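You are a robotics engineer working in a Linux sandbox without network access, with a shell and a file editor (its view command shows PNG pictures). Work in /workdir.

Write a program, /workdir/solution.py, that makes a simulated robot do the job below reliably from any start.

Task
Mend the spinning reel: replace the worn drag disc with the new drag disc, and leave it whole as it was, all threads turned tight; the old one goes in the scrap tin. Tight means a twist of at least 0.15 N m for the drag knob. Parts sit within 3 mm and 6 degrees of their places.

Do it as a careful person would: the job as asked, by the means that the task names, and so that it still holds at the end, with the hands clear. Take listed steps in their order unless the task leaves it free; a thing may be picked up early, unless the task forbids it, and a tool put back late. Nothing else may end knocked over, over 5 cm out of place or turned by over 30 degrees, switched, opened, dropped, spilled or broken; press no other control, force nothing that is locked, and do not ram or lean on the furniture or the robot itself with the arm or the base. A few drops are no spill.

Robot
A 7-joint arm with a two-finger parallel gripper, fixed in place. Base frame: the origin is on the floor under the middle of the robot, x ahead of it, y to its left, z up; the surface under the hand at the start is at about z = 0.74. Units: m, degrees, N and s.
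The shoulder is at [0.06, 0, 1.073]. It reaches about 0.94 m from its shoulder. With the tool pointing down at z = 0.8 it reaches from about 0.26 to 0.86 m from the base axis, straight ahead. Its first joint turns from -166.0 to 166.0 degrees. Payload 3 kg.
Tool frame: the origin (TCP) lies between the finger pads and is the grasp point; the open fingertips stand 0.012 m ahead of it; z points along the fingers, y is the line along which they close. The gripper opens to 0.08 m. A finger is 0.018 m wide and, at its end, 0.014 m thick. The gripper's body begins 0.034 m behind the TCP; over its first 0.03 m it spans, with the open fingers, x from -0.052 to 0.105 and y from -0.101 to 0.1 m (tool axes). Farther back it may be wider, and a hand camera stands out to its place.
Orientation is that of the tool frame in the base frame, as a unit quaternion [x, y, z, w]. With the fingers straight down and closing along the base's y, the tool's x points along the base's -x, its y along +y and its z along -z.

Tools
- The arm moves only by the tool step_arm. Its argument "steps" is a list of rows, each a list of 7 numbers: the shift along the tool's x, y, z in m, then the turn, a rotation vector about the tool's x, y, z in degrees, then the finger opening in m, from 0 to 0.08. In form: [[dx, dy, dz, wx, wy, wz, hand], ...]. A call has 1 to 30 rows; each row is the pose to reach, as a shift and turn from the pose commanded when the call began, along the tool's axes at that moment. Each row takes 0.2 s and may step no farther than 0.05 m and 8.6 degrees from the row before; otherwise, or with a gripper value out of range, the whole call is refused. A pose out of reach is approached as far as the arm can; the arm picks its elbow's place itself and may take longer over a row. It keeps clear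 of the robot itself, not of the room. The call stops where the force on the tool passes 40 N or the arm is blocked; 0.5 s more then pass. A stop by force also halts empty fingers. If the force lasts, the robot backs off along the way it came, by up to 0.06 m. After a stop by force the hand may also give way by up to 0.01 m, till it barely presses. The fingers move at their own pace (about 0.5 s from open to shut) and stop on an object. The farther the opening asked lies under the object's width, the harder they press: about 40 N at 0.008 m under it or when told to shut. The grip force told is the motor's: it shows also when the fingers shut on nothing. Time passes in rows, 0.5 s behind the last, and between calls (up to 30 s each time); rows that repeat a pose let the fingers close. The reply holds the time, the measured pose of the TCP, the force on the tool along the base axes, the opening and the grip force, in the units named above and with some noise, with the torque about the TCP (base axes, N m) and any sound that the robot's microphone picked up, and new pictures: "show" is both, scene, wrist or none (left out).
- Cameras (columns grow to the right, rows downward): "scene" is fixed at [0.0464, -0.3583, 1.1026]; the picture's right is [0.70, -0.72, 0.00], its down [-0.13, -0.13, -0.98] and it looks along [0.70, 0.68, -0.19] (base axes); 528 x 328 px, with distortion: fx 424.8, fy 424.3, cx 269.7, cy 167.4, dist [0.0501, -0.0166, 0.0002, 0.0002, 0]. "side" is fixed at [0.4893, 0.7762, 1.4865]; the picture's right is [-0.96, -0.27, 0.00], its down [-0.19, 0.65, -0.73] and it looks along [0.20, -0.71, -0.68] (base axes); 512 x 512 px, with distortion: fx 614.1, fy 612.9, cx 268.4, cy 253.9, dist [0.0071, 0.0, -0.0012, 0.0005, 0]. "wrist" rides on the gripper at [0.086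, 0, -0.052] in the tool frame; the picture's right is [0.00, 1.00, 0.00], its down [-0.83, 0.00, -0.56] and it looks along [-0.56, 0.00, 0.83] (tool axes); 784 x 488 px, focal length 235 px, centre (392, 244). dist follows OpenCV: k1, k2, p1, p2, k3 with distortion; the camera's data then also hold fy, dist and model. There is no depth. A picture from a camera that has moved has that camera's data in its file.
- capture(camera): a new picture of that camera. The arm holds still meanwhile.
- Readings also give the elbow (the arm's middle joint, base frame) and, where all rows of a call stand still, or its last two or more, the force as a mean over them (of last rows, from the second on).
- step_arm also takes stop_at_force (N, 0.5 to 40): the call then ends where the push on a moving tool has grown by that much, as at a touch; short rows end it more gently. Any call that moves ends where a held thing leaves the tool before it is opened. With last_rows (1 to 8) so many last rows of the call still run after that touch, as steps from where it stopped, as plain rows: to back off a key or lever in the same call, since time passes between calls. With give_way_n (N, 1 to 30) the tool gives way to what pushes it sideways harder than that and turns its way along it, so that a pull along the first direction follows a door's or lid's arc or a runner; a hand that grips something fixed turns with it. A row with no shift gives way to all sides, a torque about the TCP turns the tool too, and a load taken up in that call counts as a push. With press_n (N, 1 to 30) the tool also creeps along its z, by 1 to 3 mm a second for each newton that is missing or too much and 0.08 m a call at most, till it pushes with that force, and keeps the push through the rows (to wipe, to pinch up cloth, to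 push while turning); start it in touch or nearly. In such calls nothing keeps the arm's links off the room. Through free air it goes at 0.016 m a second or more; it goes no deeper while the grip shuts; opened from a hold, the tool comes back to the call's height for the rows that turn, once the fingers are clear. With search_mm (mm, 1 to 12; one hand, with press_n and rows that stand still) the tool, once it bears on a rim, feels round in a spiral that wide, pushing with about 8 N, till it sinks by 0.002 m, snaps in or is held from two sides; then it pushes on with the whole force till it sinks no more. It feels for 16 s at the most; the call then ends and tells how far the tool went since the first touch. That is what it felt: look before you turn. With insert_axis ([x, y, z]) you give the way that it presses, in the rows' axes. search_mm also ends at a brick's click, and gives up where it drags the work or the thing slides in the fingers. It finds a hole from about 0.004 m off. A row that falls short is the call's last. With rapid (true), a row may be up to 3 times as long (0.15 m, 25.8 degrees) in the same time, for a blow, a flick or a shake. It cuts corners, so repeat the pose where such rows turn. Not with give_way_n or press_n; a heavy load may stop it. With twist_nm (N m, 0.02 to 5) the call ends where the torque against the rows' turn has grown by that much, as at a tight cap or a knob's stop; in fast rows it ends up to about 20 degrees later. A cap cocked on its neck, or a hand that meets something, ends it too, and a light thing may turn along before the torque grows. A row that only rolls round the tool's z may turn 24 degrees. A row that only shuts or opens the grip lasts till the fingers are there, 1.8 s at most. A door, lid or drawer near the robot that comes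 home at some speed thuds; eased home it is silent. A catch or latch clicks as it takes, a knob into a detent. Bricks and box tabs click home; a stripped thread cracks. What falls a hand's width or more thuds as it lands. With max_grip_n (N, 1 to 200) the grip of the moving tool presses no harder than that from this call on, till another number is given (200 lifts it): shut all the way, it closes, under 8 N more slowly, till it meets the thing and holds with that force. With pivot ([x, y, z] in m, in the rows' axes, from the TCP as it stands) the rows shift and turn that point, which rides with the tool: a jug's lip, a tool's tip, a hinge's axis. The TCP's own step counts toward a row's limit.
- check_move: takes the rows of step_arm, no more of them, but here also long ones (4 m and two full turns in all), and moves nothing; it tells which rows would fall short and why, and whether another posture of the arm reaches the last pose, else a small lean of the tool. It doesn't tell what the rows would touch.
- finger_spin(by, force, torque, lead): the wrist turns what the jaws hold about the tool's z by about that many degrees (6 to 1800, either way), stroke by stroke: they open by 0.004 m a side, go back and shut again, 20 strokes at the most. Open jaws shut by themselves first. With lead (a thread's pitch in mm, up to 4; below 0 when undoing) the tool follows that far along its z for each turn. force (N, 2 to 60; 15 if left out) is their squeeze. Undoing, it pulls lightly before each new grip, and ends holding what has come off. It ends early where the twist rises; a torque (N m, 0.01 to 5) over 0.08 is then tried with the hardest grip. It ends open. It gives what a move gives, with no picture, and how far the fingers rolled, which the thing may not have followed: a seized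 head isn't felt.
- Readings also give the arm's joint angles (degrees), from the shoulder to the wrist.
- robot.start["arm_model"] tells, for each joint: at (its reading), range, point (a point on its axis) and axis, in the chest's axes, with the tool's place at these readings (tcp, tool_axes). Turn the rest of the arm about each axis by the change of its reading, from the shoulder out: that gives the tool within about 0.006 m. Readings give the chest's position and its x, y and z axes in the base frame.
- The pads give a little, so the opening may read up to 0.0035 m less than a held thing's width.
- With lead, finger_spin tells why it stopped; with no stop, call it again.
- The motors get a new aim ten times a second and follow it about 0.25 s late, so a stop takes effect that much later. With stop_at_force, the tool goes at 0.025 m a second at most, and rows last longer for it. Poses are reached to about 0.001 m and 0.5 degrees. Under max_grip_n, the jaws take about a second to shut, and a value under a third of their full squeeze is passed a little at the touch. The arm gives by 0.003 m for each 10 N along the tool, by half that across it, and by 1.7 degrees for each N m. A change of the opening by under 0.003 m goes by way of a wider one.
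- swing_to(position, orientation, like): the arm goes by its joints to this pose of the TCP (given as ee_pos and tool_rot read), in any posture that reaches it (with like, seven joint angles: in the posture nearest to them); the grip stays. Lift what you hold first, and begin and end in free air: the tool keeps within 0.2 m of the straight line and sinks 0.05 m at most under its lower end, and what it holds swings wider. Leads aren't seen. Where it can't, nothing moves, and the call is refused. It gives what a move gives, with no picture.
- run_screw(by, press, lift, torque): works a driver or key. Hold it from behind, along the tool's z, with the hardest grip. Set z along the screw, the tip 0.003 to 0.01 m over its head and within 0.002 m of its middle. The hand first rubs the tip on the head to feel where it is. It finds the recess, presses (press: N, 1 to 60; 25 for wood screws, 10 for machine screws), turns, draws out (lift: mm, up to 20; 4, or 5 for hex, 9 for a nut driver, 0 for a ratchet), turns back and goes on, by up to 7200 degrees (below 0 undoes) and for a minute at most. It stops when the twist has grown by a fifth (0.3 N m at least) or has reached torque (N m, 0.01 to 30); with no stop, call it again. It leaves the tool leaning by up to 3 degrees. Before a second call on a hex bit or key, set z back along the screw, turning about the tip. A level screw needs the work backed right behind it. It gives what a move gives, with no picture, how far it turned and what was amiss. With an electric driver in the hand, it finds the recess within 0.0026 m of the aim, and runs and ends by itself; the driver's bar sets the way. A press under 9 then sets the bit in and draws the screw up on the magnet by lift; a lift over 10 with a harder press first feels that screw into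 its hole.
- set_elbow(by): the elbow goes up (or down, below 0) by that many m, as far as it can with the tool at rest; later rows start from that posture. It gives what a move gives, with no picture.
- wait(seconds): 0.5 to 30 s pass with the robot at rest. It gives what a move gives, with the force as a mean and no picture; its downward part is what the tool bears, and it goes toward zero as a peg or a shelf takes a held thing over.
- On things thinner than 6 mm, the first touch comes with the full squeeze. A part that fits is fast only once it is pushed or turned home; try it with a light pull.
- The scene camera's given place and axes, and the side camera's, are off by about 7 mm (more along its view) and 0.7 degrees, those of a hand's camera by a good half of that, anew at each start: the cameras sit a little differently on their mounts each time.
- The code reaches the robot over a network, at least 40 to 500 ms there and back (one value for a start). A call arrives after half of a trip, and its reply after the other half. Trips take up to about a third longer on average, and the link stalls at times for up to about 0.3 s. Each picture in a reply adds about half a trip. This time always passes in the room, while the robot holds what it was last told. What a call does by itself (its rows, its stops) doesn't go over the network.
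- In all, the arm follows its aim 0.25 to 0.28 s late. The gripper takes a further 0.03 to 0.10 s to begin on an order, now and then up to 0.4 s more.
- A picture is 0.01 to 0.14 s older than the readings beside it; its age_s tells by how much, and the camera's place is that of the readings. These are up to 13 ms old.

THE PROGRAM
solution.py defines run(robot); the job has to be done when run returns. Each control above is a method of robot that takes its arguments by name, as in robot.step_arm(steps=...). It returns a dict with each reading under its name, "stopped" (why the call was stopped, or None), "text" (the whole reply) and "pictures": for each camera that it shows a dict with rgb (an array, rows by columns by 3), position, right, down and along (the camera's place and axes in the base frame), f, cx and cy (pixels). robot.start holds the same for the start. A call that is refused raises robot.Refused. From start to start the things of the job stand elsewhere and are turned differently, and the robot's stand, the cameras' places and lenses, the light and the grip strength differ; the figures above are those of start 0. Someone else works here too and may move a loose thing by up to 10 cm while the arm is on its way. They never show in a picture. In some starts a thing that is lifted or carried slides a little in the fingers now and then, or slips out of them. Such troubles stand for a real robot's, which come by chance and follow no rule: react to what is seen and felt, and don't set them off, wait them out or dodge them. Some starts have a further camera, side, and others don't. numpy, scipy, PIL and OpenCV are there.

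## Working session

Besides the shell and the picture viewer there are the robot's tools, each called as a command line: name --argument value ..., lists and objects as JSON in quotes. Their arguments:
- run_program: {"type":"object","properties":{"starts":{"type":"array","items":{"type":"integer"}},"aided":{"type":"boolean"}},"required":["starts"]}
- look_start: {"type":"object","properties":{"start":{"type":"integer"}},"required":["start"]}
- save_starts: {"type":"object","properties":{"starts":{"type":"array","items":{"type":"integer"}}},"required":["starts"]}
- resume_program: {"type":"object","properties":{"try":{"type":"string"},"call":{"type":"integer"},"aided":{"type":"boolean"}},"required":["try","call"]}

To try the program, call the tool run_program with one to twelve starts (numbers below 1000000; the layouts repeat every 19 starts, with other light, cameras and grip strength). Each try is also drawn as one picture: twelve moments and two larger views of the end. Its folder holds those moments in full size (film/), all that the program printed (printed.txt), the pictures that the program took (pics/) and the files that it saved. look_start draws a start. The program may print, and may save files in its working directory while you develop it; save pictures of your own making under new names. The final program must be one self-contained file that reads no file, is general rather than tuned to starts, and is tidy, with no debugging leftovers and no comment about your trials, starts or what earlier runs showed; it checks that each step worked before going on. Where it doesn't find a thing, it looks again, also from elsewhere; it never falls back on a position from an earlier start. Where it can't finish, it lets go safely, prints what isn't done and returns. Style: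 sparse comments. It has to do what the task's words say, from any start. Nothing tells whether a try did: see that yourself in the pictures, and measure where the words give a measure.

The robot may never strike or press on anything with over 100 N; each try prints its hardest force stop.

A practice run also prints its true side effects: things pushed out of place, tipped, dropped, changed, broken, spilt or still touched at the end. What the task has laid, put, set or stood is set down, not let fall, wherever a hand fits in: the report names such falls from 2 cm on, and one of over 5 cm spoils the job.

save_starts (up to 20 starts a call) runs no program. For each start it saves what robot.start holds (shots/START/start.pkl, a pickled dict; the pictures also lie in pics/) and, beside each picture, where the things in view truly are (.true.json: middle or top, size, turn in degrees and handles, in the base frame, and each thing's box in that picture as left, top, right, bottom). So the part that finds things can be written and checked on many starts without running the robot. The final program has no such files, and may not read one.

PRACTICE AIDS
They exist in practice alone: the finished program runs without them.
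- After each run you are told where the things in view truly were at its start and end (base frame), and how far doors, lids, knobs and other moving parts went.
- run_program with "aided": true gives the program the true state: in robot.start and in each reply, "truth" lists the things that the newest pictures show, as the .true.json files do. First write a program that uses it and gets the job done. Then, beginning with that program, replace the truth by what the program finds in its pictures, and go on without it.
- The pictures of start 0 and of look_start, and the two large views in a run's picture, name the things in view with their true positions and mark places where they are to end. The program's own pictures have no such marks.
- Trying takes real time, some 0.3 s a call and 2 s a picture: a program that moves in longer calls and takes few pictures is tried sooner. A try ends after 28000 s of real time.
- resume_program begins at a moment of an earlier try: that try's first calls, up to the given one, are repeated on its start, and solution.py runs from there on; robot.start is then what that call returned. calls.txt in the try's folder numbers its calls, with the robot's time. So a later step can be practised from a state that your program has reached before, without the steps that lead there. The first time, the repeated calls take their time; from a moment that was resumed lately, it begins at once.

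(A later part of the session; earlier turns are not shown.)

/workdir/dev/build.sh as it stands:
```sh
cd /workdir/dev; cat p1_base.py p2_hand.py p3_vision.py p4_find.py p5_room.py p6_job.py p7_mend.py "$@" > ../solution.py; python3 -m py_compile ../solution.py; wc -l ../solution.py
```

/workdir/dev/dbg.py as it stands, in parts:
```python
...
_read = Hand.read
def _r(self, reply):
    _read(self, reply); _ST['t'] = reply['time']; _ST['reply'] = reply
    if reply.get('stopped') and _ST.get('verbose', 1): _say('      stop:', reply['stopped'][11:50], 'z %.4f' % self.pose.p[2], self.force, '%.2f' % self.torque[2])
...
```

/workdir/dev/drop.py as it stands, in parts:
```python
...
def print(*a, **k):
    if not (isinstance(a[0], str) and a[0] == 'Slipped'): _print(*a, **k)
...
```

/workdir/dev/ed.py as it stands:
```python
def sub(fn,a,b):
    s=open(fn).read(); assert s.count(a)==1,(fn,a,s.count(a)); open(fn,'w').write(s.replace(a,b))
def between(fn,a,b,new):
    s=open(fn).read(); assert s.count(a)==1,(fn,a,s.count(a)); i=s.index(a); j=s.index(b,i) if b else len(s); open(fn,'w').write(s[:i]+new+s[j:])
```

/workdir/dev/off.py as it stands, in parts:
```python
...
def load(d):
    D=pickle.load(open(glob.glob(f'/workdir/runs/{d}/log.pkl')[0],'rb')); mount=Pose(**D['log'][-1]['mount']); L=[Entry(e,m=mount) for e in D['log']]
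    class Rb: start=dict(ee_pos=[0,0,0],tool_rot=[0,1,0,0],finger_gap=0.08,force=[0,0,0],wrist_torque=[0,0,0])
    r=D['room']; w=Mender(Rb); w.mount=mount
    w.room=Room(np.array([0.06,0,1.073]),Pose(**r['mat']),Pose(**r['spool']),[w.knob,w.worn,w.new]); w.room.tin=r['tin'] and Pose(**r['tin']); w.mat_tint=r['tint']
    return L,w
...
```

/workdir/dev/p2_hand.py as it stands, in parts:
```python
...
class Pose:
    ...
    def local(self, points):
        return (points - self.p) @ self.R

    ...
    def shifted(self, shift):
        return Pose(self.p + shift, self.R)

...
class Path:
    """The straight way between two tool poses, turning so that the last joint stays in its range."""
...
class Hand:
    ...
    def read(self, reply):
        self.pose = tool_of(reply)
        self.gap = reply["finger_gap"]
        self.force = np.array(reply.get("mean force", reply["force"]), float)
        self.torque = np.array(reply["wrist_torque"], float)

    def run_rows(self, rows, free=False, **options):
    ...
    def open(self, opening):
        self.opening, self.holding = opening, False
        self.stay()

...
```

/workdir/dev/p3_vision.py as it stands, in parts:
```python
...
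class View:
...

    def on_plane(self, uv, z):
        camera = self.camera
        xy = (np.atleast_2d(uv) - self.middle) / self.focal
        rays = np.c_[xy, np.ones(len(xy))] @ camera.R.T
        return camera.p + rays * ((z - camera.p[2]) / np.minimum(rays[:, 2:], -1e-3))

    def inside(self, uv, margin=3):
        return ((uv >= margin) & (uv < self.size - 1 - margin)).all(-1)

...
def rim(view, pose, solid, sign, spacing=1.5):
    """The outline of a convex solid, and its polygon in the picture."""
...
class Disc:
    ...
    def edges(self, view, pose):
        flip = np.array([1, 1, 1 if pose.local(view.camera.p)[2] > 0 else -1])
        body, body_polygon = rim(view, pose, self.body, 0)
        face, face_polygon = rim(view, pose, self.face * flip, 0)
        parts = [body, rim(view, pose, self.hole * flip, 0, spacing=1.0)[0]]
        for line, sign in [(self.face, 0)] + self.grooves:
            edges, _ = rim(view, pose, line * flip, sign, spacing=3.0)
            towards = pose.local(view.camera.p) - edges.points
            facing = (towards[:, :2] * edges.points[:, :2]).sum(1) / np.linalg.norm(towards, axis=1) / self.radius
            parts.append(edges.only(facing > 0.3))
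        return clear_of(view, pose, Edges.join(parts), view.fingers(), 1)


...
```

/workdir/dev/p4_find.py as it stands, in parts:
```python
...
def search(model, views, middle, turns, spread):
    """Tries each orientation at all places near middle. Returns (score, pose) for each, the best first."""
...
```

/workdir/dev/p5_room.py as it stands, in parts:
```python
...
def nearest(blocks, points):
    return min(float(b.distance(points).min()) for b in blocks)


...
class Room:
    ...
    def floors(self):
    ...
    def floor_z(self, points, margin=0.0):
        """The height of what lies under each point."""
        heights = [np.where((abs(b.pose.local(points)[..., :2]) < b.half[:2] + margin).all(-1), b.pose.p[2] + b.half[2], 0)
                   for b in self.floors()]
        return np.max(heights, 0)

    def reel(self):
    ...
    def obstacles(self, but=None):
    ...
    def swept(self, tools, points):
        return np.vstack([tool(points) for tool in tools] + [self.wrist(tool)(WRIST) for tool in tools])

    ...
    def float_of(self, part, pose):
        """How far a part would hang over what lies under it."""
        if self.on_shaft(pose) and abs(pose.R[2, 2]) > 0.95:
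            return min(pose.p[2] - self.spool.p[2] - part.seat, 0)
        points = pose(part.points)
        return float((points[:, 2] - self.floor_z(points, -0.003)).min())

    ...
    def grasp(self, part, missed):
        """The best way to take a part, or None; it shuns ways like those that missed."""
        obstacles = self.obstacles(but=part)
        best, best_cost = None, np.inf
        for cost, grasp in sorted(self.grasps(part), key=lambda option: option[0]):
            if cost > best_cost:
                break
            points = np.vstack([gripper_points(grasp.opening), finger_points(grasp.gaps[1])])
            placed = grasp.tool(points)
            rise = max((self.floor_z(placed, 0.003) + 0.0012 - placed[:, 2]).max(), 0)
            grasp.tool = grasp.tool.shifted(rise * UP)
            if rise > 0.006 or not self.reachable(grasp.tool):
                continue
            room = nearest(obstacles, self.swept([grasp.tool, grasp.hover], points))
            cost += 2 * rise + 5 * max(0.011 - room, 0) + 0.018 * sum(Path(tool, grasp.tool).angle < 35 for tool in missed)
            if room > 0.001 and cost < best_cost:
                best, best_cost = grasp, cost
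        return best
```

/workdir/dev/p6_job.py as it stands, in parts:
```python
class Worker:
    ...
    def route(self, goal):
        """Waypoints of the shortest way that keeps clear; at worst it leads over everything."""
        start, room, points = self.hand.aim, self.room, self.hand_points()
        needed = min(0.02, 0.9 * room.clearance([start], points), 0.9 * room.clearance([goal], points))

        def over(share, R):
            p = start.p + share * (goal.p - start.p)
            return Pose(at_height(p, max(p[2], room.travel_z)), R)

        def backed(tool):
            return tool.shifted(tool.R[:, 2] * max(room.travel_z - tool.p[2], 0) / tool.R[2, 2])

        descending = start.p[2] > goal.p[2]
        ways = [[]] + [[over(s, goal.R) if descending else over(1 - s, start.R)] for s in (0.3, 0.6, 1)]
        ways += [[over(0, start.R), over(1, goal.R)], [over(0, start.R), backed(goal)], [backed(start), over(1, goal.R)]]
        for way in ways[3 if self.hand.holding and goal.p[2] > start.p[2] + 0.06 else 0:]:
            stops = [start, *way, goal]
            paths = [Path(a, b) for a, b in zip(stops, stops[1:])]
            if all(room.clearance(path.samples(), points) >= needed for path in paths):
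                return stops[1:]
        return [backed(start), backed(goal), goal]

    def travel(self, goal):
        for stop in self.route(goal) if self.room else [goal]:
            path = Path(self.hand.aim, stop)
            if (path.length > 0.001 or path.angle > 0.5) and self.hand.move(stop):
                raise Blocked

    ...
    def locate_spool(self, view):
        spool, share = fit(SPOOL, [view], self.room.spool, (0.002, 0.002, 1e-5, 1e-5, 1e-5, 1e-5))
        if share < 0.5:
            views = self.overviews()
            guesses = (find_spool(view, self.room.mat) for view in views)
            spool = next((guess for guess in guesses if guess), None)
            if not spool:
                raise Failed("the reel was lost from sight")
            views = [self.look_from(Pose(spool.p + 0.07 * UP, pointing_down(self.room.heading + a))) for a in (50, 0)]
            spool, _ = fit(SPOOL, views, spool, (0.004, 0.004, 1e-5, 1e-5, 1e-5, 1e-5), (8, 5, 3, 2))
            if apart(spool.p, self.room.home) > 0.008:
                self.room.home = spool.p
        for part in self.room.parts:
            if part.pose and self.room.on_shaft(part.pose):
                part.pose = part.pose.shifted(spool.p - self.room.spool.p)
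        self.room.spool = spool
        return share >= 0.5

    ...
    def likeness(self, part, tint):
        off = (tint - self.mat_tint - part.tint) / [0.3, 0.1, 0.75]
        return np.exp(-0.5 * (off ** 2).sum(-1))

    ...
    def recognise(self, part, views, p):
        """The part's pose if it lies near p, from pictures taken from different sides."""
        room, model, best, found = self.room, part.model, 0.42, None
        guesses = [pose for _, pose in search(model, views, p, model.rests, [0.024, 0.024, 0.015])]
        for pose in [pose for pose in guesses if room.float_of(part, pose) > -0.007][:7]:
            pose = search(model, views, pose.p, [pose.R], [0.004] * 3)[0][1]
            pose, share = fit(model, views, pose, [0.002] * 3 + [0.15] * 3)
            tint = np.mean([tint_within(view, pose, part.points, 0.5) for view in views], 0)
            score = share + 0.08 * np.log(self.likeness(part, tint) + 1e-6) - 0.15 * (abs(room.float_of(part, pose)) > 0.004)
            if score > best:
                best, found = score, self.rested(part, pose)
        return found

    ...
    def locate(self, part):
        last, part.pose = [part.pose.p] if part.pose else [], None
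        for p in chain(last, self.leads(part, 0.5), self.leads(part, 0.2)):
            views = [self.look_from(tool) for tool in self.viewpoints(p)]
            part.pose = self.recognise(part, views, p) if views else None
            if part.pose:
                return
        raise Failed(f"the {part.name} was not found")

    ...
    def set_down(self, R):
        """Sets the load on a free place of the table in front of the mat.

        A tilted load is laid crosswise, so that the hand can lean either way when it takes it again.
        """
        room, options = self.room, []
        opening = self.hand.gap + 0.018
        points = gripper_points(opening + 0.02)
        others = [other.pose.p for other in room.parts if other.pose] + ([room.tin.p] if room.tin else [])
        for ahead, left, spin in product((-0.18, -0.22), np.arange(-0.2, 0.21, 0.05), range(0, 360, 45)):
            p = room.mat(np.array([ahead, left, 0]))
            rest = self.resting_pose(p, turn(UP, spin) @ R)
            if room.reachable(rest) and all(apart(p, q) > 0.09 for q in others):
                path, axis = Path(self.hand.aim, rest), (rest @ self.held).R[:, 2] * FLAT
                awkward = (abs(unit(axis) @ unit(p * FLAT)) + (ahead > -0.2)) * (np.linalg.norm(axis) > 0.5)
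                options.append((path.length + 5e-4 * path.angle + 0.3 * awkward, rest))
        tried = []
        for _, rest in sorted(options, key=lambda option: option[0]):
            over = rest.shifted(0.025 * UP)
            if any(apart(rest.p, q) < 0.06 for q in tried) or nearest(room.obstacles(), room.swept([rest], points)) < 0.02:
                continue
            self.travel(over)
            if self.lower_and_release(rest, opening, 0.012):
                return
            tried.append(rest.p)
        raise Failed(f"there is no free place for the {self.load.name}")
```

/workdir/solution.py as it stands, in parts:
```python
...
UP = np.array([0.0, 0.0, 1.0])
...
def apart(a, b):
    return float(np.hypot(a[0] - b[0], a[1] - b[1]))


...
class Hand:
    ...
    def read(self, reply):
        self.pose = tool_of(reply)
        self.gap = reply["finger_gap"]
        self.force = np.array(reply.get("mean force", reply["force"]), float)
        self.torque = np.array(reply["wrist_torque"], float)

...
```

```bash
cd /workdir; python3 - <<'E'
import pickle,numpy as np
d=pickle.load(open('runs/028_start15/log.pkl','rb'))
for i,e in enumerate(d['log'][:13]):
    t={x['name']:x for x in e['truth'] or []}
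    print(i,e['t'],e['tag'],np.round(e['p'],3),[ (k,v['centre'],v.get('turn')) for k,v in t.items() if 'spool' in k or 'new' in k])
E
sed -n 18,40p runs/028_start15/calls.txt | cut -c1-250
```

```text
0 5.0 survey [0.64 0.2  1.05] [('reel spool', [0.705, 0.2, 0.869], None), ('new drag disc', [0.763, 0.401, 0.756], None)]
1 9.3 survey [0.683 0.202 0.948] [('reel spool', [0.705, 0.2, 0.869], None), ('new drag disc', [0.763, 0.401, 0.756], None)]
2 14.3 survey [0.704 0.202 0.961] [('reel spool', [0.705, 0.2, 0.869], None), ('new drag disc', [0.763, 0.401, 0.756], None)]
3 21.3 survey [0.702 0.202 0.961] [('reel spool', [0.705, 0.2, 0.869], None), ('new drag disc', [0.763, 0.401, 0.756], None)]
4 26.1 survey [0.702 0.201 0.961] [('reel spool', [0.705, 0.2, 0.869], None), ('new drag disc', [0.763, 0.401, 0.756], None)]
5 33.2 None [0.639 0.199 1.031] [('reel spool', [0.705, 0.2, 0.869], None), ('new drag disc', [0.763, 0.401, 0.756], None)]
6 38.3 None [0.698 0.392 0.84 ] [('reel spool', [0.705, 0.2, 0.869], None), ('new drag disc', [0.763, 0.401, 0.756], None)]
7 42.8 None [0.688 0.373 0.842] [('reel spool', [0.705, 0.2, 0.869], None), ('new drag disc', [0.763, 0.401, 0.756], None)]
8 51.8 take_knob_off [0.702 0.139 0.954] [('reel spool', [0.701, 0.187, 0.869], None), ('new drag disc', [0.763, 0.401, 0.756], None)]
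9 56.9 locate_spool [0.641 0.201 1.031] [('reel spool', [0.701, 0.187, 0.869], None), ('new drag disc', [0.763, 0.401, 0.756], None)]
10 61.2 locate_spool [0.7   0.188 0.961] [('reel spool', [0.701, 0.187, 0.869], None), ('new drag disc', [0.763, 0.401, 0.756], None)]
11 65.2 locate_spool [0.7   0.188 0.96 ] [('reel spool', [0.701, 0.187, 0.869], None), ('new drag disc', [0.763, 0.401, 0.756], None)]
12 76.8 take_knob_off [0.701 0.187 0.955] [('reel spool', [0.701, 0.187, 0.869], None), ('new drag disc', [0.763, 0.401, 0.756], None)]
18 33.3 s capture
19 37.2 s step_arm
20 38.3 s wait
21 38.4 s capture
22 41.7 s step_arm
23 42.8 s wait
24 42.9 s capture
25 50.7 s step_arm
26 51.8 s wait
27 51.9 s capture
28 55.8 s step_arm
29 56.9 s wait
30 57.0 s capture
31 60.1 s step_arm
32 61.2 s wait
33 61.2 s capture
34 64.1 s step_arm
35 65.2 s wait
36 65.3 s capture
37 68.2 s wait
38 69.6 s step_arm
39 71.9 s step_arm
40 75.7 s step_arm
```

```bash
cd /workdir/dev; cat ed.py; python3 - <<'E'
from ed import *
sub('p6_job.py','ways[3 if self.hand.holding and goal.p[2] > start.p[2] + 0.06 else 0:]','ways[3 if goal.p[2] > start.p[2] + 0.06 else 0:]')
sub('p6_job.py','''            if apart(spool.p, self.room.home) > 0.008:
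                self.room.home = spool.p
''','''        if apart(spool.p, self.room.spool.p) > 0.004:
            self.room.home = spool.p
''')
sub('p6_job.py','''            part.pose = self.recognise(part, views, p) if views else None
''','''            part.pose = self.recognise(part, views, p) if views else None
            if part.pose and apart(part.pose.p, p) > 0.018:
                part.pose = self.recognise(part, views, part.pose.p)
''')
E
bash build.sh; awk 'length>120{print FILENAME": "FNR": "length}' p?_*.py
python3 - <<'E'
import ast,collections,re
src=open('/workdir/solution.py').read()
t=ast.parse(src)
words=collections.Counter(re.findall(r'[A-Za-z_]\w*',src))
for n in ast.walk(t):
    if isinstance(n,(ast.FunctionDef,ast.ClassDef)) and words[n.name]<2: print('unused def',n.name)
    if isinstance(n,ast.FunctionDef):
        st={x.id for x in ast.walk(n) if isinstance(x,ast.Name) and isinstance(x.ctx,ast.Store)}|{a.arg for a in n.args.args}
        ld={x.id for x in ast.walk(n) if isinstance(x,ast.Name) and isinstance(x.ctx,ast.Load)}
        u=st-ld-{'_','self'}
        if u: print('unused local',n.name,u)
at_s={x.attr for x in ast.walk(t) if isinstance(x,ast.Attribute) and isinstance(x.ctx,ast.Store)}
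at_l={x.attr for x in ast.walk(t) if isinstance(x,ast.Attribute) and isinstance(x.ctx,ast.Load)}
print('attrs',at_s-at_l)
for n in t.body:
    if isinstance(n,ast.Assign):
        for x in ast.walk(n.targets[0]):
            if isinstance(x,ast.Name) and words[x.id]<2: print('unused const',x.id)
    if isinstance(n,(ast.Import,ast.ImportFrom)):
        for a in n.names:
            if words[a.asname or a.name]<2: print('unused import',a.name)
print([m.start() for m in re.finditer(r'\n\n\n\n',src)])
E
```

```text
def sub(fn,a,b):
    s=open(fn).read(); assert s.count(a)==1,(fn,a,s.count(a)); open(fn,'w').write(s.replace(a,b))
def between(fn,a,b,new):
    s=open(fn).read(); assert s.count(a)==1,(fn,a,s.count(a)); i=s.index(a); j=s.index(b,i) if b else len(s); open(fn,'w').write(s[:i]+new+s[j:])
1448 ../solution.py
p5_room.py: 117: 123
p5_room.py: 234: 123
p6_job.py: 39: 121
p6_job.py: 155: 125
p6_job.py: 307: 123
unused def __call__
unused def __matmul__
unused def on_plane
unused local edges {'face_polygon', 'face', 'body_polygon'}
attrs {'torque'}
[]
```

```bash
cd /workdir/dev; cp -r /workdir/dev /tmp/dev_backup_$(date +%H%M) 2>/dev/null; python3 - <<'E'
from ed import *
between('p3_vision.py','    def on_plane(self','    def inside(self','')
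sub('p3_vision.py','''        body, body_polygon = rim(view, pose, self.body, 0)
        face, face_polygon = rim(view, pose, self.face * flip, 0)
        parts = [body, rim(view, pose, self.hole * flip, 0, spacing=1.0)[0]]
''','''        parts = [rim(view, pose, self.body, 0)[0], rim(view, pose, self.hole * flip, 0, spacing=1.0)[0]]
''')
sub('p2_hand.py','''        self.torque = np.array(reply["wrist_torque"], float)
''','')
sub('dbg.py',"_read(self, reply); ","_read(self, reply); self.torque = reply['wrist_torque']; ")
sub('p5_room.py','''        heights = [np.where((abs(b.pose.local(points)[..., :2]) < b.half[:2] + margin).all(-1), b.pose.p[2] + b.half[2], 0)
                   for b in self.floors()]
        return np.max(heights, 0)
''','''        return np.max([(abs(b.pose.local(points)[..., :2]) < b.half[:2] + margin).all(-1) * (b.pose.p[2] + b.half[2])
                       for b in self.floors()], 0)
''')
sub('p5_room.py','''            cost += 2 * rise + 5 * max(0.011 - room, 0) + 0.018 * sum(Path(tool, grasp.tool).angle < 35 for tool in missed)
''','''            misses = sum(Path(tool, grasp.tool).angle < 35 for tool in missed)
            cost += 2 * rise + 5 * max(0.011 - room, 0) + 0.018 * misses
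''')
sub('p6_job.py','''        ways += [[over(0, start.R), over(1, goal.R)], [over(0, start.R), backed(goal)], [backed(start), over(1, goal.R)]]
''','''        up, across = over(0, start.R), over(1, goal.R)
        ways += [[up, across], [up, backed(goal)], [backed(start), across]]
''')
sub('p6_job.py','''            score = share + 0.08 * np.log(self.likeness(part, tint) + 1e-6) - 0.15 * (abs(room.float_of(part, pose)) > 0.004)
''','''            afloat = abs(room.float_of(part, pose)) > 0.004
            score = share + 0.08 * np.log(self.likeness(part, tint) + 1e-6) - 0.15 * afloat
''')
sub('p6_job.py','''            if any(apart(rest.p, q) < 0.06 for q in tried) or nearest(room.obstacles(), room.swept([rest], points)) < 0.02:
                continue
            self.travel(over)
''','''            if any(apart(rest.p, q) < 0.06 for q in tried):
                continue
            if nearest(room.obstacles(), room.swept([rest], points)) < 0.02:
                continue
            self.travel(rest.shifted(0.025 * UP))
''')
sub('p6_job.py','''            over = rest.shifted(0.025 * UP)
''','')
E
bash build.sh;  awk 'length>120{print FILENAME": "FNR": "length}' p?_*.py; grep -n "^class \|^def run" -B3 ../solution.py | grep -v '^--' | awk '{print}' | head -80; tail -c 200 ../solution.py | od -c | tail -3
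```

```text
1442 ../solution.py
25-LEANS = (-48, 30)
26-
27-
28:class Failed(Exception):
29-    """A step could not be finished."""
30-
31-
32:class Slipped(Exception):
33-    """The held part left the fingers."""
34-
35-
36:class Blocked(Exception):
80-
81-
82-@dataclass
83:class Pose:
103-        return Pose(self.p + frame @ d[:3], Rotation.from_rotvec(frame @ d[3:6]).as_matrix() @ self.R)
104-
105-
106:class Path:
130-    return np.r_[pose.p, Rotation.from_matrix(pose.R).as_rotvec(degrees=True)]
131-
132-
133:class Hand:
245-    return Pose(np.array(picture["position"], float), Rotation.from_matrix(axes).as_matrix())
246-
247-
248:class View:
309-
310-
311-@dataclass
312:class Edges:
393-    return x * sigma, shares
394-
395-
396:class Mat:
407-        return clear_of(view, pose, edges.only(~flank_seen), view.fingers(), 8)
408-
409-
410:class Spool:
421-        return clear_of(view, pose, both, view.fingers(), 3)
422-
423-
424:class Disc:
442-        return clear_of(view, pose, Edges.join(parts), view.fingers(), 1)
443-
444-
445:class Knob:
614-
615-
616-@dataclass
617:class Block:
669-
670-
671-@dataclass
672:class Part:
687-
688-
689-@dataclass
690:class Grasp:
703-        return Pose(self.tool.p - HOVER * self.tool.R[:, 2], self.tool.R)
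704-
705-
706:class Room:
852-        return best
853-
854-
855:class Worker:
1170-        raise Failed(f"there is no free place for the {self.load.name}")
1171-
1172-
1173:class Mender(Worker):
1420-        return True
1421-
1422-
1423:def run(robot):
0000260   t       w   i   t   h   d   r   a   w   :       {   r   e   a
0000300   s   o   n   }   .   "   )  \n
0000310
```

run_program --starts '[100,101,102,103,104,105,106,107]' --aided false

```text
start 100: the program ran to its end; ended at 851 s after 413 calls; force stops 0; side effects: none; picture: runs/029_start100/film.png
truly, at the start (base frame, m): reel spool middle [0.705, 0.1, 0.869], turned -90.0 degrees; new drag disc middle [0.651, 0.259, 0.756], turned -80.0 degrees; drag knob middle [0.705, 0.1, 0.913], turned -90.0 degrees; worn drag disc middle [0.705, 0.1, 0.896], turned -90.0 degrees; scrap tin top [0.68, -0.06, 0.754], turned -90.0 degrees
truly, at the end (base frame, m): reel spool middle [0.706, 0.101, 0.869], turned -90.0 degrees; new drag disc middle [0.706, 0.101, 0.896], turned -76.0 degrees; drag knob middle [0.705, 0.101, 0.913], turned -89.0 degrees; worn drag disc middle [0.68, -0.063, 0.76], turned -55.0 degrees; scrap tin top [0.681, -0.06, 0.754], turned -90.0 degrees; spinning reel middle [0.728, 0.109, 0.83], turned -90.0 degrees; reel board middle [0.721, 0.1, 0.748], turned -90.0 degrees; scrap tin middle [0.681, -0.06, 0.759], turned -90.0 degrees
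The new disc is fitted, the drag knob is tight and the worn disc lies in the scrap tin.

start 101: the program ran to its end; ended at 621 s after 365 calls; force stops 0; side effects: none; picture: runs/029_start101/film.png
truly, at the start (base frame, m): reel spool middle [0.705, 0.05, 0.869], turned -90.0 degrees; new drag disc middle [0.678, 0.224, 0.756], turned -144.0 degrees; drag knob middle [0.705, 0.05, 0.913], turned -90.0 degrees; worn drag disc middle [0.705, 0.05, 0.896], turned -90.0 degrees; scrap tin top [0.68, -0.11, 0.754], turned -90.0 degrees; scrap tin middle [0.68, -0.11, 0.759], turned -90.0 degrees
truly, at the end (base frame, m): reel spool middle [0.705, 0.051, 0.869], turned -90.0 degrees; new drag disc middle [0.705, 0.051, 0.896], turned -114.0 degrees; drag knob middle [0.705, 0.051, 0.913], turned 91.0 degrees; worn drag disc middle [0.68, -0.108, 0.76], turned -130.0 degrees; scrap tin top [0.68, -0.11, 0.754], turned -90.0 degrees; spinning reel middle [0.728, 0.059, 0.83], turned -90.0 degrees; reel board middle [0.72, 0.05, 0.748], turned -90.0 degrees; scrap tin middle [0.68, -0.11, 0.759], turned -90.0 degrees
The new disc is fitted, the drag knob is tight and the worn disc lies in the scrap tin.

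start 102: the program ran to its end; ended at 772 s after 433 calls; force stops 0; side effects: none; picture: runs/029_start102/film.png
truly, at the start (base frame, m): reel spool middle [0.675, 0.322, 0.869], turned -45.0 degrees; new drag disc middle [0.519, 0.331, 0.752], turned 8.0 degrees; drag knob middle [0.675, 0.322, 0.913], turned -45.0 degrees; worn drag disc middle [0.675, 0.322, 0.896], turned -45.0 degrees; scrap tin top [0.771, 0.191, 0.754], turned -45.0 degrees
truly, at the end (base frame, m): reel spool middle [0.676, 0.322, 0.869], turned -46.0 degrees; new drag disc middle [0.676, 0.322, 0.896], turned -6.0 degrees; drag knob middle [0.675, 0.322, 0.913], turned -46.0 degrees; worn drag disc middle [0.772, 0.192, 0.76], turned 1.0 degrees; scrap tin top [0.771, 0.192, 0.754], turned -45.0 degrees; spinning reel middle [0.686, 0.344, 0.83], turned -45.0 degrees; reel board middle [0.686, 0.333, 0.748], turned -45.0 degrees; scrap tin middle [0.771, 0.192, 0.759], turned -45.0 degrees
The new disc is fitted, the drag knob is tight and the worn disc lies in the scrap tin.

start 103: the program ran to its end; ended at 622 s after 369 calls; force stops 0; side effects: none; picture: runs/029_start103/film.png
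truly, at the start (base frame, m): reel spool middle [0.534, 0.534, 0.869], turned -45.0 degrees; new drag disc middle [0.368, 0.606, 0.756], turned 140.0 degrees; drag knob middle [0.534, 0.534, 0.913], turned -45.0 degrees; worn drag disc middle [0.534, 0.534, 0.896], turned -45.0 degrees; scrap tin top [0.629, 0.403, 0.754], turned -45.0 degrees
truly, at the end (base frame, m): reel spool middle [0.534, 0.534, 0.869], turned -45.0 degrees; new drag disc middle [0.534, 0.534, 0.896], turned 154.0 degrees; drag knob middle [0.534, 0.534, 0.913], turned -45.0 degrees; worn drag disc middle [0.628, 0.405, 0.76], turned -86.0 degrees; scrap tin top [0.63, 0.403, 0.754], turned -45.0 degrees; spinning reel middle [0.544, 0.556, 0.83], turned -45.0 degrees; reel board middle [0.545, 0.545, 0.748], turned -45.0 degrees; scrap tin middle [0.63, 0.403, 0.759], turned -45.0 degrees
The new disc is fitted, the drag knob is tight and the worn disc lies in the scrap tin.

start 104: the program ran to its end; ended at 911 s after 529 calls; force stops 0; side effects: none; picture: runs/029_start104/film.png
truly, at the start (base frame, m): reel spool middle [0.755, 0.15, 0.869], turned -90.0 degrees; new drag disc middle [0.785, 0.288, 0.756], turned 99.0 degrees; drag knob middle [0.755, 0.15, 0.913], turned -90.0 degrees; worn drag disc middle [0.755, 0.15, 0.896], turned -90.0 degrees; scrap tin top [0.73, -0.01, 0.754], turned -90.0 degrees
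truly, at the end (base frame, m): reel spool middle [0.754, 0.15, 0.869], turned -89.0 degrees; new drag disc middle [0.754, 0.15, 0.896], turned 95.0 degrees; drag knob middle [0.754, 0.15, 0.913], turned 90.0 degrees; worn drag disc middle [0.731, -0.012, 0.76], turned -52.0 degrees; scrap tin top [0.731, -0.01, 0.754], turned -90.0 degrees; spinning reel middle [0.777, 0.159, 0.83], turned -90.0 degrees; reel board middle [0.771, 0.15, 0.748], turned -90.0 degrees; scrap tin middle [0.731, -0.01, 0.759], turned -90.0 degrees
The new disc is fitted, the drag knob is tight and the worn disc lies in the scrap tin.

start 105: the program ran to its end; ended at 684 s after 374 calls; force stops 0; side effects: none; picture: runs/029_start105/film.png
truly, at the start (base frame, m): reel spool middle [0.534, 0.463, 0.869], turned -45.0 degrees; new drag disc middle [0.481, 0.618, 0.756], turned 127.0 degrees; drag knob middle [0.534, 0.463, 0.913], turned -45.0 degrees; worn drag disc middle [0.534, 0.463, 0.896], turned -45.0 degrees; scrap tin top [0.629, 0.332, 0.754], turned -45.0 degrees
truly, at the end (base frame, m): reel spool middle [0.534, 0.464, 0.869], turned -45.0 degrees; new drag disc middle [0.534, 0.464, 0.896], turned 124.0 degrees; drag knob middle [0.534, 0.463, 0.913], turned 134.0 degrees; worn drag disc middle [0.629, 0.334, 0.76], turned -81.0 degrees; scrap tin top [0.63, 0.333, 0.754], turned -45.0 degrees; spinning reel middle [0.544, 0.486, 0.83], turned -45.0 degrees; reel board middle [0.545, 0.474, 0.748], turned -45.0 degrees; scrap tin middle [0.63, 0.333, 0.759], turned -45.0 degrees
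The new disc is fitted, the drag knob is tight and the worn disc lies in the scrap tin.

start 106: the program ran to its end; ended at 706 s after 421 calls; force stops 0; side effects: none; picture: runs/029_start106/film.png
truly, at the start (base frame, m): reel spool middle [0.805, 0.05, 0.869], turned -90.0 degrees; new drag disc middle [0.719, 0.048, 0.756], turned 27.0 degrees; drag knob middle [0.805, 0.05, 0.913], turned -90.0 degrees; worn drag disc middle [0.805, 0.05, 0.896], turned -90.0 degrees; scrap tin top [0.78, -0.11, 0.754], turned -90.0 degrees
truly, at the end (base frame, m): reel spool middle [0.804, 0.051, 0.869], turned -89.0 degrees; new drag disc middle [0.804, 0.051, 0.896], turned 26.0 degrees; drag knob middle [0.804, 0.051, 0.913], turned -93.0 degrees; worn drag disc middle [0.78, -0.113, 0.76], turned -48.0 degrees; scrap tin top [0.781, -0.11, 0.754], turned -90.0 degrees; spinning reel middle [0.827, 0.06, 0.83], turned -89.0 degrees; reel board middle [0.821, 0.05, 0.748], turned -90.0 degrees; scrap tin middle [0.781, -0.11, 0.759], turned -90.0 degrees
The new disc is fitted, the drag knob is tight and the worn disc lies in the scrap tin.

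start 107: the program ran to its end; ended at 722 s after 388 calls; force stops 0; side effects: none; picture: runs/029_start107/film.png
truly, at the start (base frame, m): reel spool middle [0.705, 0.2, 0.869], turned -90.0 degrees; new drag disc middle [0.757, 0.409, 0.756], turned 155.0 degrees; drag knob middle [0.705, 0.2, 0.913], turned -90.0 degrees; worn drag disc middle [0.705, 0.2, 0.896], turned -90.0 degrees; scrap tin top [0.68, 0.04, 0.754], turned -90.0 degrees
truly, at the end (base frame, m): reel spool middle [0.705, 0.201, 0.869], turned -90.0 degrees; new drag disc middle [0.704, 0.201, 0.896], turned 143.0 degrees; drag knob middle [0.705, 0.201, 0.913], turned 90.0 degrees; worn drag disc middle [0.679, 0.043, 0.76], turned -130.0 degrees; scrap tin top [0.68, 0.04, 0.754], turned -90.0 degrees; spinning reel middle [0.728, 0.209, 0.83], turned -90.0 degrees; reel board middle [0.72, 0.2, 0.748], turned -90.0 degrees; scrap tin middle [0.68, 0.04, 0.759], turned -90.0 degrees
The new disc is fitted, the drag knob is tight and the worn disc lies in the scrap tin.
```

View /workdir/runs/029_start104/film.png

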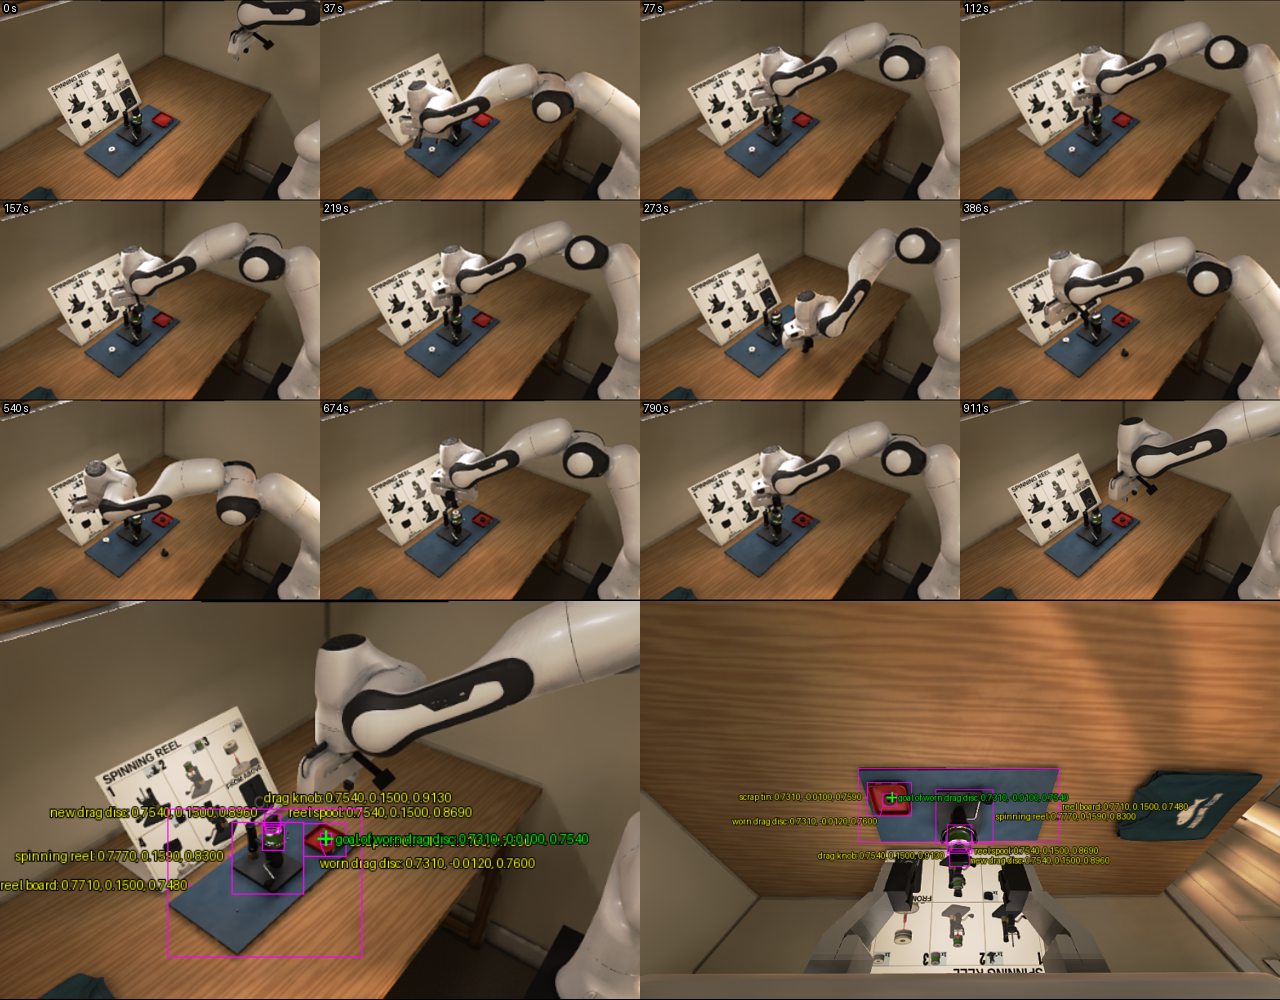

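```bash
cd /workdir; for s in 100 101 102 103 104 105 106 107; do echo "$s: $(grep -c . runs/029_start$s/calls.txt) $(cut -d' ' -f4- runs/029_start$s/calls.txt | sort | uniq -c | tr '\n' ' ' | cut -c1-300)"; done; ls runs/029_start104 runs/029_start104/pics | head -20; du -sh runs
```

```text
100: 413      69 capture     275 step_arm      69 wait 
101: 365      59 capture     247 step_arm      59 wait 
102: 433      74 capture     284 step_arm      75 wait 
103: 369      58 capture     253 step_arm      58 wait 
104: 529      83 capture     357 step_arm      89 wait 
105: 374      60 capture     254 step_arm      60 wait 
106: 421      66 capture     289 step_arm      66 wait 
107: 388      63 capture     262 step_arm      63 wait 
runs/029_start104:
calls.txt
film
film.png
pics
printed.txt
solution.py

runs/029_start104/pics:
000_scene.json
000_scene.png
000_side.json
000_side.png
000_wrist.json
000_wrist.png
004_wrist.json
004_wrist.png
007_wrist.json
007_wrist.png
011_wrist.json
1.3G	runs
```

```bash
cd /workdir; python3 - <<'E'
import json,glob,re
calls=[l.split() for l in open('runs/029_start104/calls.txt')]
for i,c in enumerate(calls[:-1]):
    if c[3]=='wait' and calls[i+1][3]!='capture': print('recover at',c, calls[i-1])
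for f in sorted(glob.glob('runs/029_start104/pics/*_wrist.json')):
    n=int(re.search(r'(\d+)_wrist',f).group(1)); j=json.load(open(f))
    t=float(calls[n-1][1]) if n else 0
    if 330<t<720: print(n,t,[round(x,3) for x in j['position']])
E
ls runs/029_start104/pics | wc -l
```

```text
recover at ['243', '409.4', 's', 'wait'] ['242', '406.9', 's', 'step_arm']
recover at ['254', '432.8', 's', 'wait'] ['253', '430.2', 's', 'step_arm']
recover at ['265', '456.1', 's', 'wait'] ['264', '453.5', 's', 'step_arm']
recover at ['275', '477.7', 's', 'wait'] ['274', '475.1', 's', 'step_arm']
recover at ['285', '499.7', 's', 'wait'] ['284', '497.1', 's', 'step_arm']
recover at ['295', '521.9', 's', 'wait'] ['294', '519.3', 's', 'step_arm']
223 366.2 [0.702, 0.244, 1.029]
226 374.8 [0.648, 0.151, 1.028]
230 380.2 [0.67, 0.147, 0.991]
233 388.3 [0.668, 0.146, 0.956]
240 398.2 [0.665, -0.068, 0.855]
246 414.3 [0.665, -0.069, 0.855]
248 418.9 [0.665, -0.069, 0.855]
254 432.8 [0.733, 0.381, 0.888]
257 439.0 [0.677, 0.289, 0.938]
262 443.5 [0.702, 0.266, 0.849]
267 458.6 [0.733, 0.382, 0.888]
270 463.2 [0.678, 0.289, 0.939]
275 477.7 [0.603, 0.153, 1.083]
278 484.2 [0.735, 0.339, 0.942]
281 487.6 [0.698, 0.299, 0.943]
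290 507.5 [0.73, 0.338, 0.939]
293 510.9 [0.691, 0.299, 0.939]
301 531.6 [0.729, 0.336, 0.938]
304 540.2 [0.69, 0.299, 0.939]
313 552.7 [0.728, 0.337, 0.94]
316 560.2 [0.69, 0.299, 0.938]
324 578.7 [0.731, 0.336, 0.938]
327 583.1 [0.693, 0.298, 0.938]
335 598.4 [0.731, 0.337, 0.939]
338 605.7 [0.692, 0.299, 0.939]
345 620.0 [0.729, 0.337, 0.939]
348 624.9 [0.692, 0.299, 0.939]
353 632.9 [0.752, 0.322, 0.811]
356 638.2 [0.76, 0.315, 0.778]
359 642.6 [0.762, 0.316, 0.778]
372 665.4 [0.536, 0.343, 0.878]
375 675.1 [0.481, 0.251, 0.879]
378 679.1 [0.502, 0.246, 0.841]
381 688.0 [0.503, 0.248, 0.805]
389 699.1 [0.67, 0.151, 0.989]
397 711.6 [0.668, 0.153, 1.012]
400 714.3 [0.711, 0.077, 1.01]
172Traceback (most recent call last):
  File "<stdin>", line 7, in <module>
IndexError: list index out of range
```

```bash
cd /workdir/dev; cp ../solution.py /workdir/dev/final_v1.py; bash build.sh dbg.py; sed -n 236,300p ../runs/029_start104/calls.txt | tr '\n' ';'
```

```text
1529 ../solution.py
236 393.5 s step_arm;237 394.6 s wait;238 394.7 s capture;239 397.1 s step_arm;240 398.2 s wait;241 398.2 s capture;242 406.9 s step_arm;243 409.4 s wait;244 410.6 s step_arm;245 412.1 s step_arm;246 414.3 s step_arm;247 417.9 s step_arm;248 418.9 s wait;249 419.0 s capture;250 421.5 s step_arm;251 422.6 s wait;252 422.6 s capture;253 430.2 s step_arm;254 432.8 s wait;255 434.0 s step_arm;256 435.2 s step_arm;257 439.0 s step_arm;258 440.1 s wait;259 440.1 s capture;260 442.4 s step_arm;261 443.5 s wait;262 443.5 s capture;263 451.5 s step_arm;264 453.5 s step_arm;265 456.1 s wait;266 457.5 s step_arm;267 458.6 s step_arm;268 462.1 s step_arm;269 463.1 s wait;270 463.2 s capture;271 465.5 s step_arm;272 466.5 s wait;273 466.6 s capture;274 475.1 s step_arm;275 477.7 s wait;276 479.1 s step_arm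;277 480.2 s step_arm;278 484.2 s step_arm;279 485.3 s wait;280 485.3 s capture;281 487.6 s step_arm;282 488.6 s wait;283 488.7 s capture;284 497.1 s step_arm;285 499.7 s wait;286 501.1 s step_arm;287 502.5 s step_arm;288 506.3 s step_arm;289 507.4 s wait;290 507.5 s capture;291 509.8 s step_arm;292 510.8 s wait;293 510.9 s capture;294 519.3 s step_arm;295 521.9 s wait;296 523.2 s step_arm;297 524.4 s step_arm;298 528.0 s step_arm;299 529.1 s wait;300 529.2 s capture;
```

run_program --starts '[104,102,100,106]' --aided true

```text
start 104: the program ran to its end; ended at 678 s after 397 calls; force stops 0; side effects: none; picture: runs/030_start104/film.png
truly, at the start (base frame, m): reel spool middle [0.755, 0.15, 0.869], turned -90.0 degrees; new drag disc middle [0.785, 0.288, 0.756], turned 99.0 degrees; drag knob middle [0.755, 0.15, 0.913], turned -90.0 degrees; worn drag disc middle [0.755, 0.15, 0.896], turned -90.0 degrees; scrap tin top [0.73, -0.01, 0.754], turned -90.0 degrees
truly, at the end (base frame, m): reel spool middle [0.755, 0.151, 0.869], turned -90.0 degrees; new drag disc middle [0.755, 0.151, 0.896], turned -110.0 degrees; drag knob middle [0.755, 0.151, 0.913], turned -89.0 degrees; worn drag disc middle [0.73, -0.013, 0.76], turned -50.0 degrees; scrap tin top [0.731, -0.01, 0.754], turned -90.0 degrees; spinning reel middle [0.778, 0.159, 0.83], turned -90.0 degrees; reel board middle [0.771, 0.15, 0.748], turned -90.0 degrees; scrap tin middle [0.731, -0.01, 0.759], turned -90.0 degrees
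The new disc is fitted, the drag knob is tight and the worn disc lies in the scrap tin.
real 551 s cpu 55

start 102: the program ran to its end; ended at 702 s after 398 calls; force stops 0; side effects: none; picture: runs/030_start102/film.png
truly, at the start (base frame, m): reel spool middle [0.675, 0.322, 0.869], turned -45.0 degrees; new drag disc middle [0.519, 0.331, 0.752], turned 8.0 degrees; drag knob middle [0.675, 0.322, 0.913], turned -45.0 degrees; worn drag disc middle [0.675, 0.322, 0.896], turned -45.0 degrees; scrap tin top [0.771, 0.191, 0.754], turned -45.0 degrees
truly, at the end (base frame, m): reel spool middle [0.675, 0.323, 0.869], turned -46.0 degrees; new drag disc middle [0.675, 0.322, 0.896], turned 11.0 degrees; drag knob middle [0.675, 0.322, 0.913], turned -45.0 degrees; worn drag disc middle [0.771, 0.193, 0.76], turned -86.0 degrees; scrap tin top [0.771, 0.192, 0.754], turned -45.0 degrees; spinning reel middle [0.686, 0.344, 0.83], turned -46.0 degrees; reel board middle [0.687, 0.333, 0.748], turned -45.0 degrees; scrap tin middle [0.771, 0.192, 0.759], turned -45.0 degrees
The new disc is fitted, the drag knob is tight and the worn disc lies in the scrap tin.
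real 574 s cpu 57

start 100: the program ran to its end; ended at 772 s after 380 calls; force stops 0; side effects: none; picture: runs/030_start100/film.png
truly, at the start (base frame, m): reel spool middle [0.705, 0.1, 0.869], turned -90.0 degrees; new drag disc middle [0.651, 0.259, 0.756], turned -80.0 degrees; drag knob middle [0.705, 0.1, 0.913], turned -90.0 degrees; worn drag disc middle [0.705, 0.1, 0.896], turned -90.0 degrees; scrap tin top [0.68, -0.06, 0.754], turned -90.0 degrees
truly, at the end (base frame, m): reel spool middle [0.705, 0.101, 0.869], turned -90.0 degrees; new drag disc middle [0.705, 0.1, 0.896], turned -48.0 degrees; drag knob middle [0.705, 0.101, 0.913], turned -89.0 degrees; worn drag disc middle [0.68, -0.057, 0.76], turned -148.0 degrees; scrap tin top [0.681, -0.06, 0.754], turned -90.0 degrees; spinning reel middle [0.728, 0.109, 0.83], turned -90.0 degrees; reel board middle [0.721, 0.1, 0.748], turned -90.0 degrees; scrap tin middle [0.681, -0.06, 0.759], turned -90.0 degrees
The new disc is fitted, the drag knob is tight and the worn disc lies in the scrap tin.
real 582 s cpu 51

start 106: the program ran to its end; ended at 699 s after 415 calls; force stops 0; side effects: none; picture: runs/030_start106/film.png
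truly, at the start (base frame, m): reel spool middle [0.805, 0.05, 0.869], turned -90.0 degrees; new drag disc middle [0.719, 0.048, 0.756], turned 27.0 degrees; drag knob middle [0.805, 0.05, 0.913], turned -90.0 degrees; worn drag disc middle [0.805, 0.05, 0.896], turned -90.0 degrees; scrap tin top [0.78, -0.11, 0.754], turned -90.0 degrees
truly, at the end (base frame, m): reel spool middle [0.805, 0.051, 0.869], turned -89.0 degrees; new drag disc middle [0.805, 0.051, 0.896], turned 31.0 degrees; drag knob middle [0.805, 0.051, 0.913], turned 90.0 degrees; worn drag disc middle [0.78, -0.113, 0.76], turned -47.0 degrees; scrap tin top [0.78, -0.11, 0.754], turned -90.0 degrees; spinning reel middle [0.828, 0.059, 0.83], turned -90.0 degrees; reel board middle [0.82, 0.05, 0.748], turned -90.0 degrees; scrap tin middle [0.78, -0.11, 0.759], turned -90.0 degrees
The new disc is fitted, the drag knob is tight and the worn disc lies in the scrap tin.
real 550 s cpu 56
```

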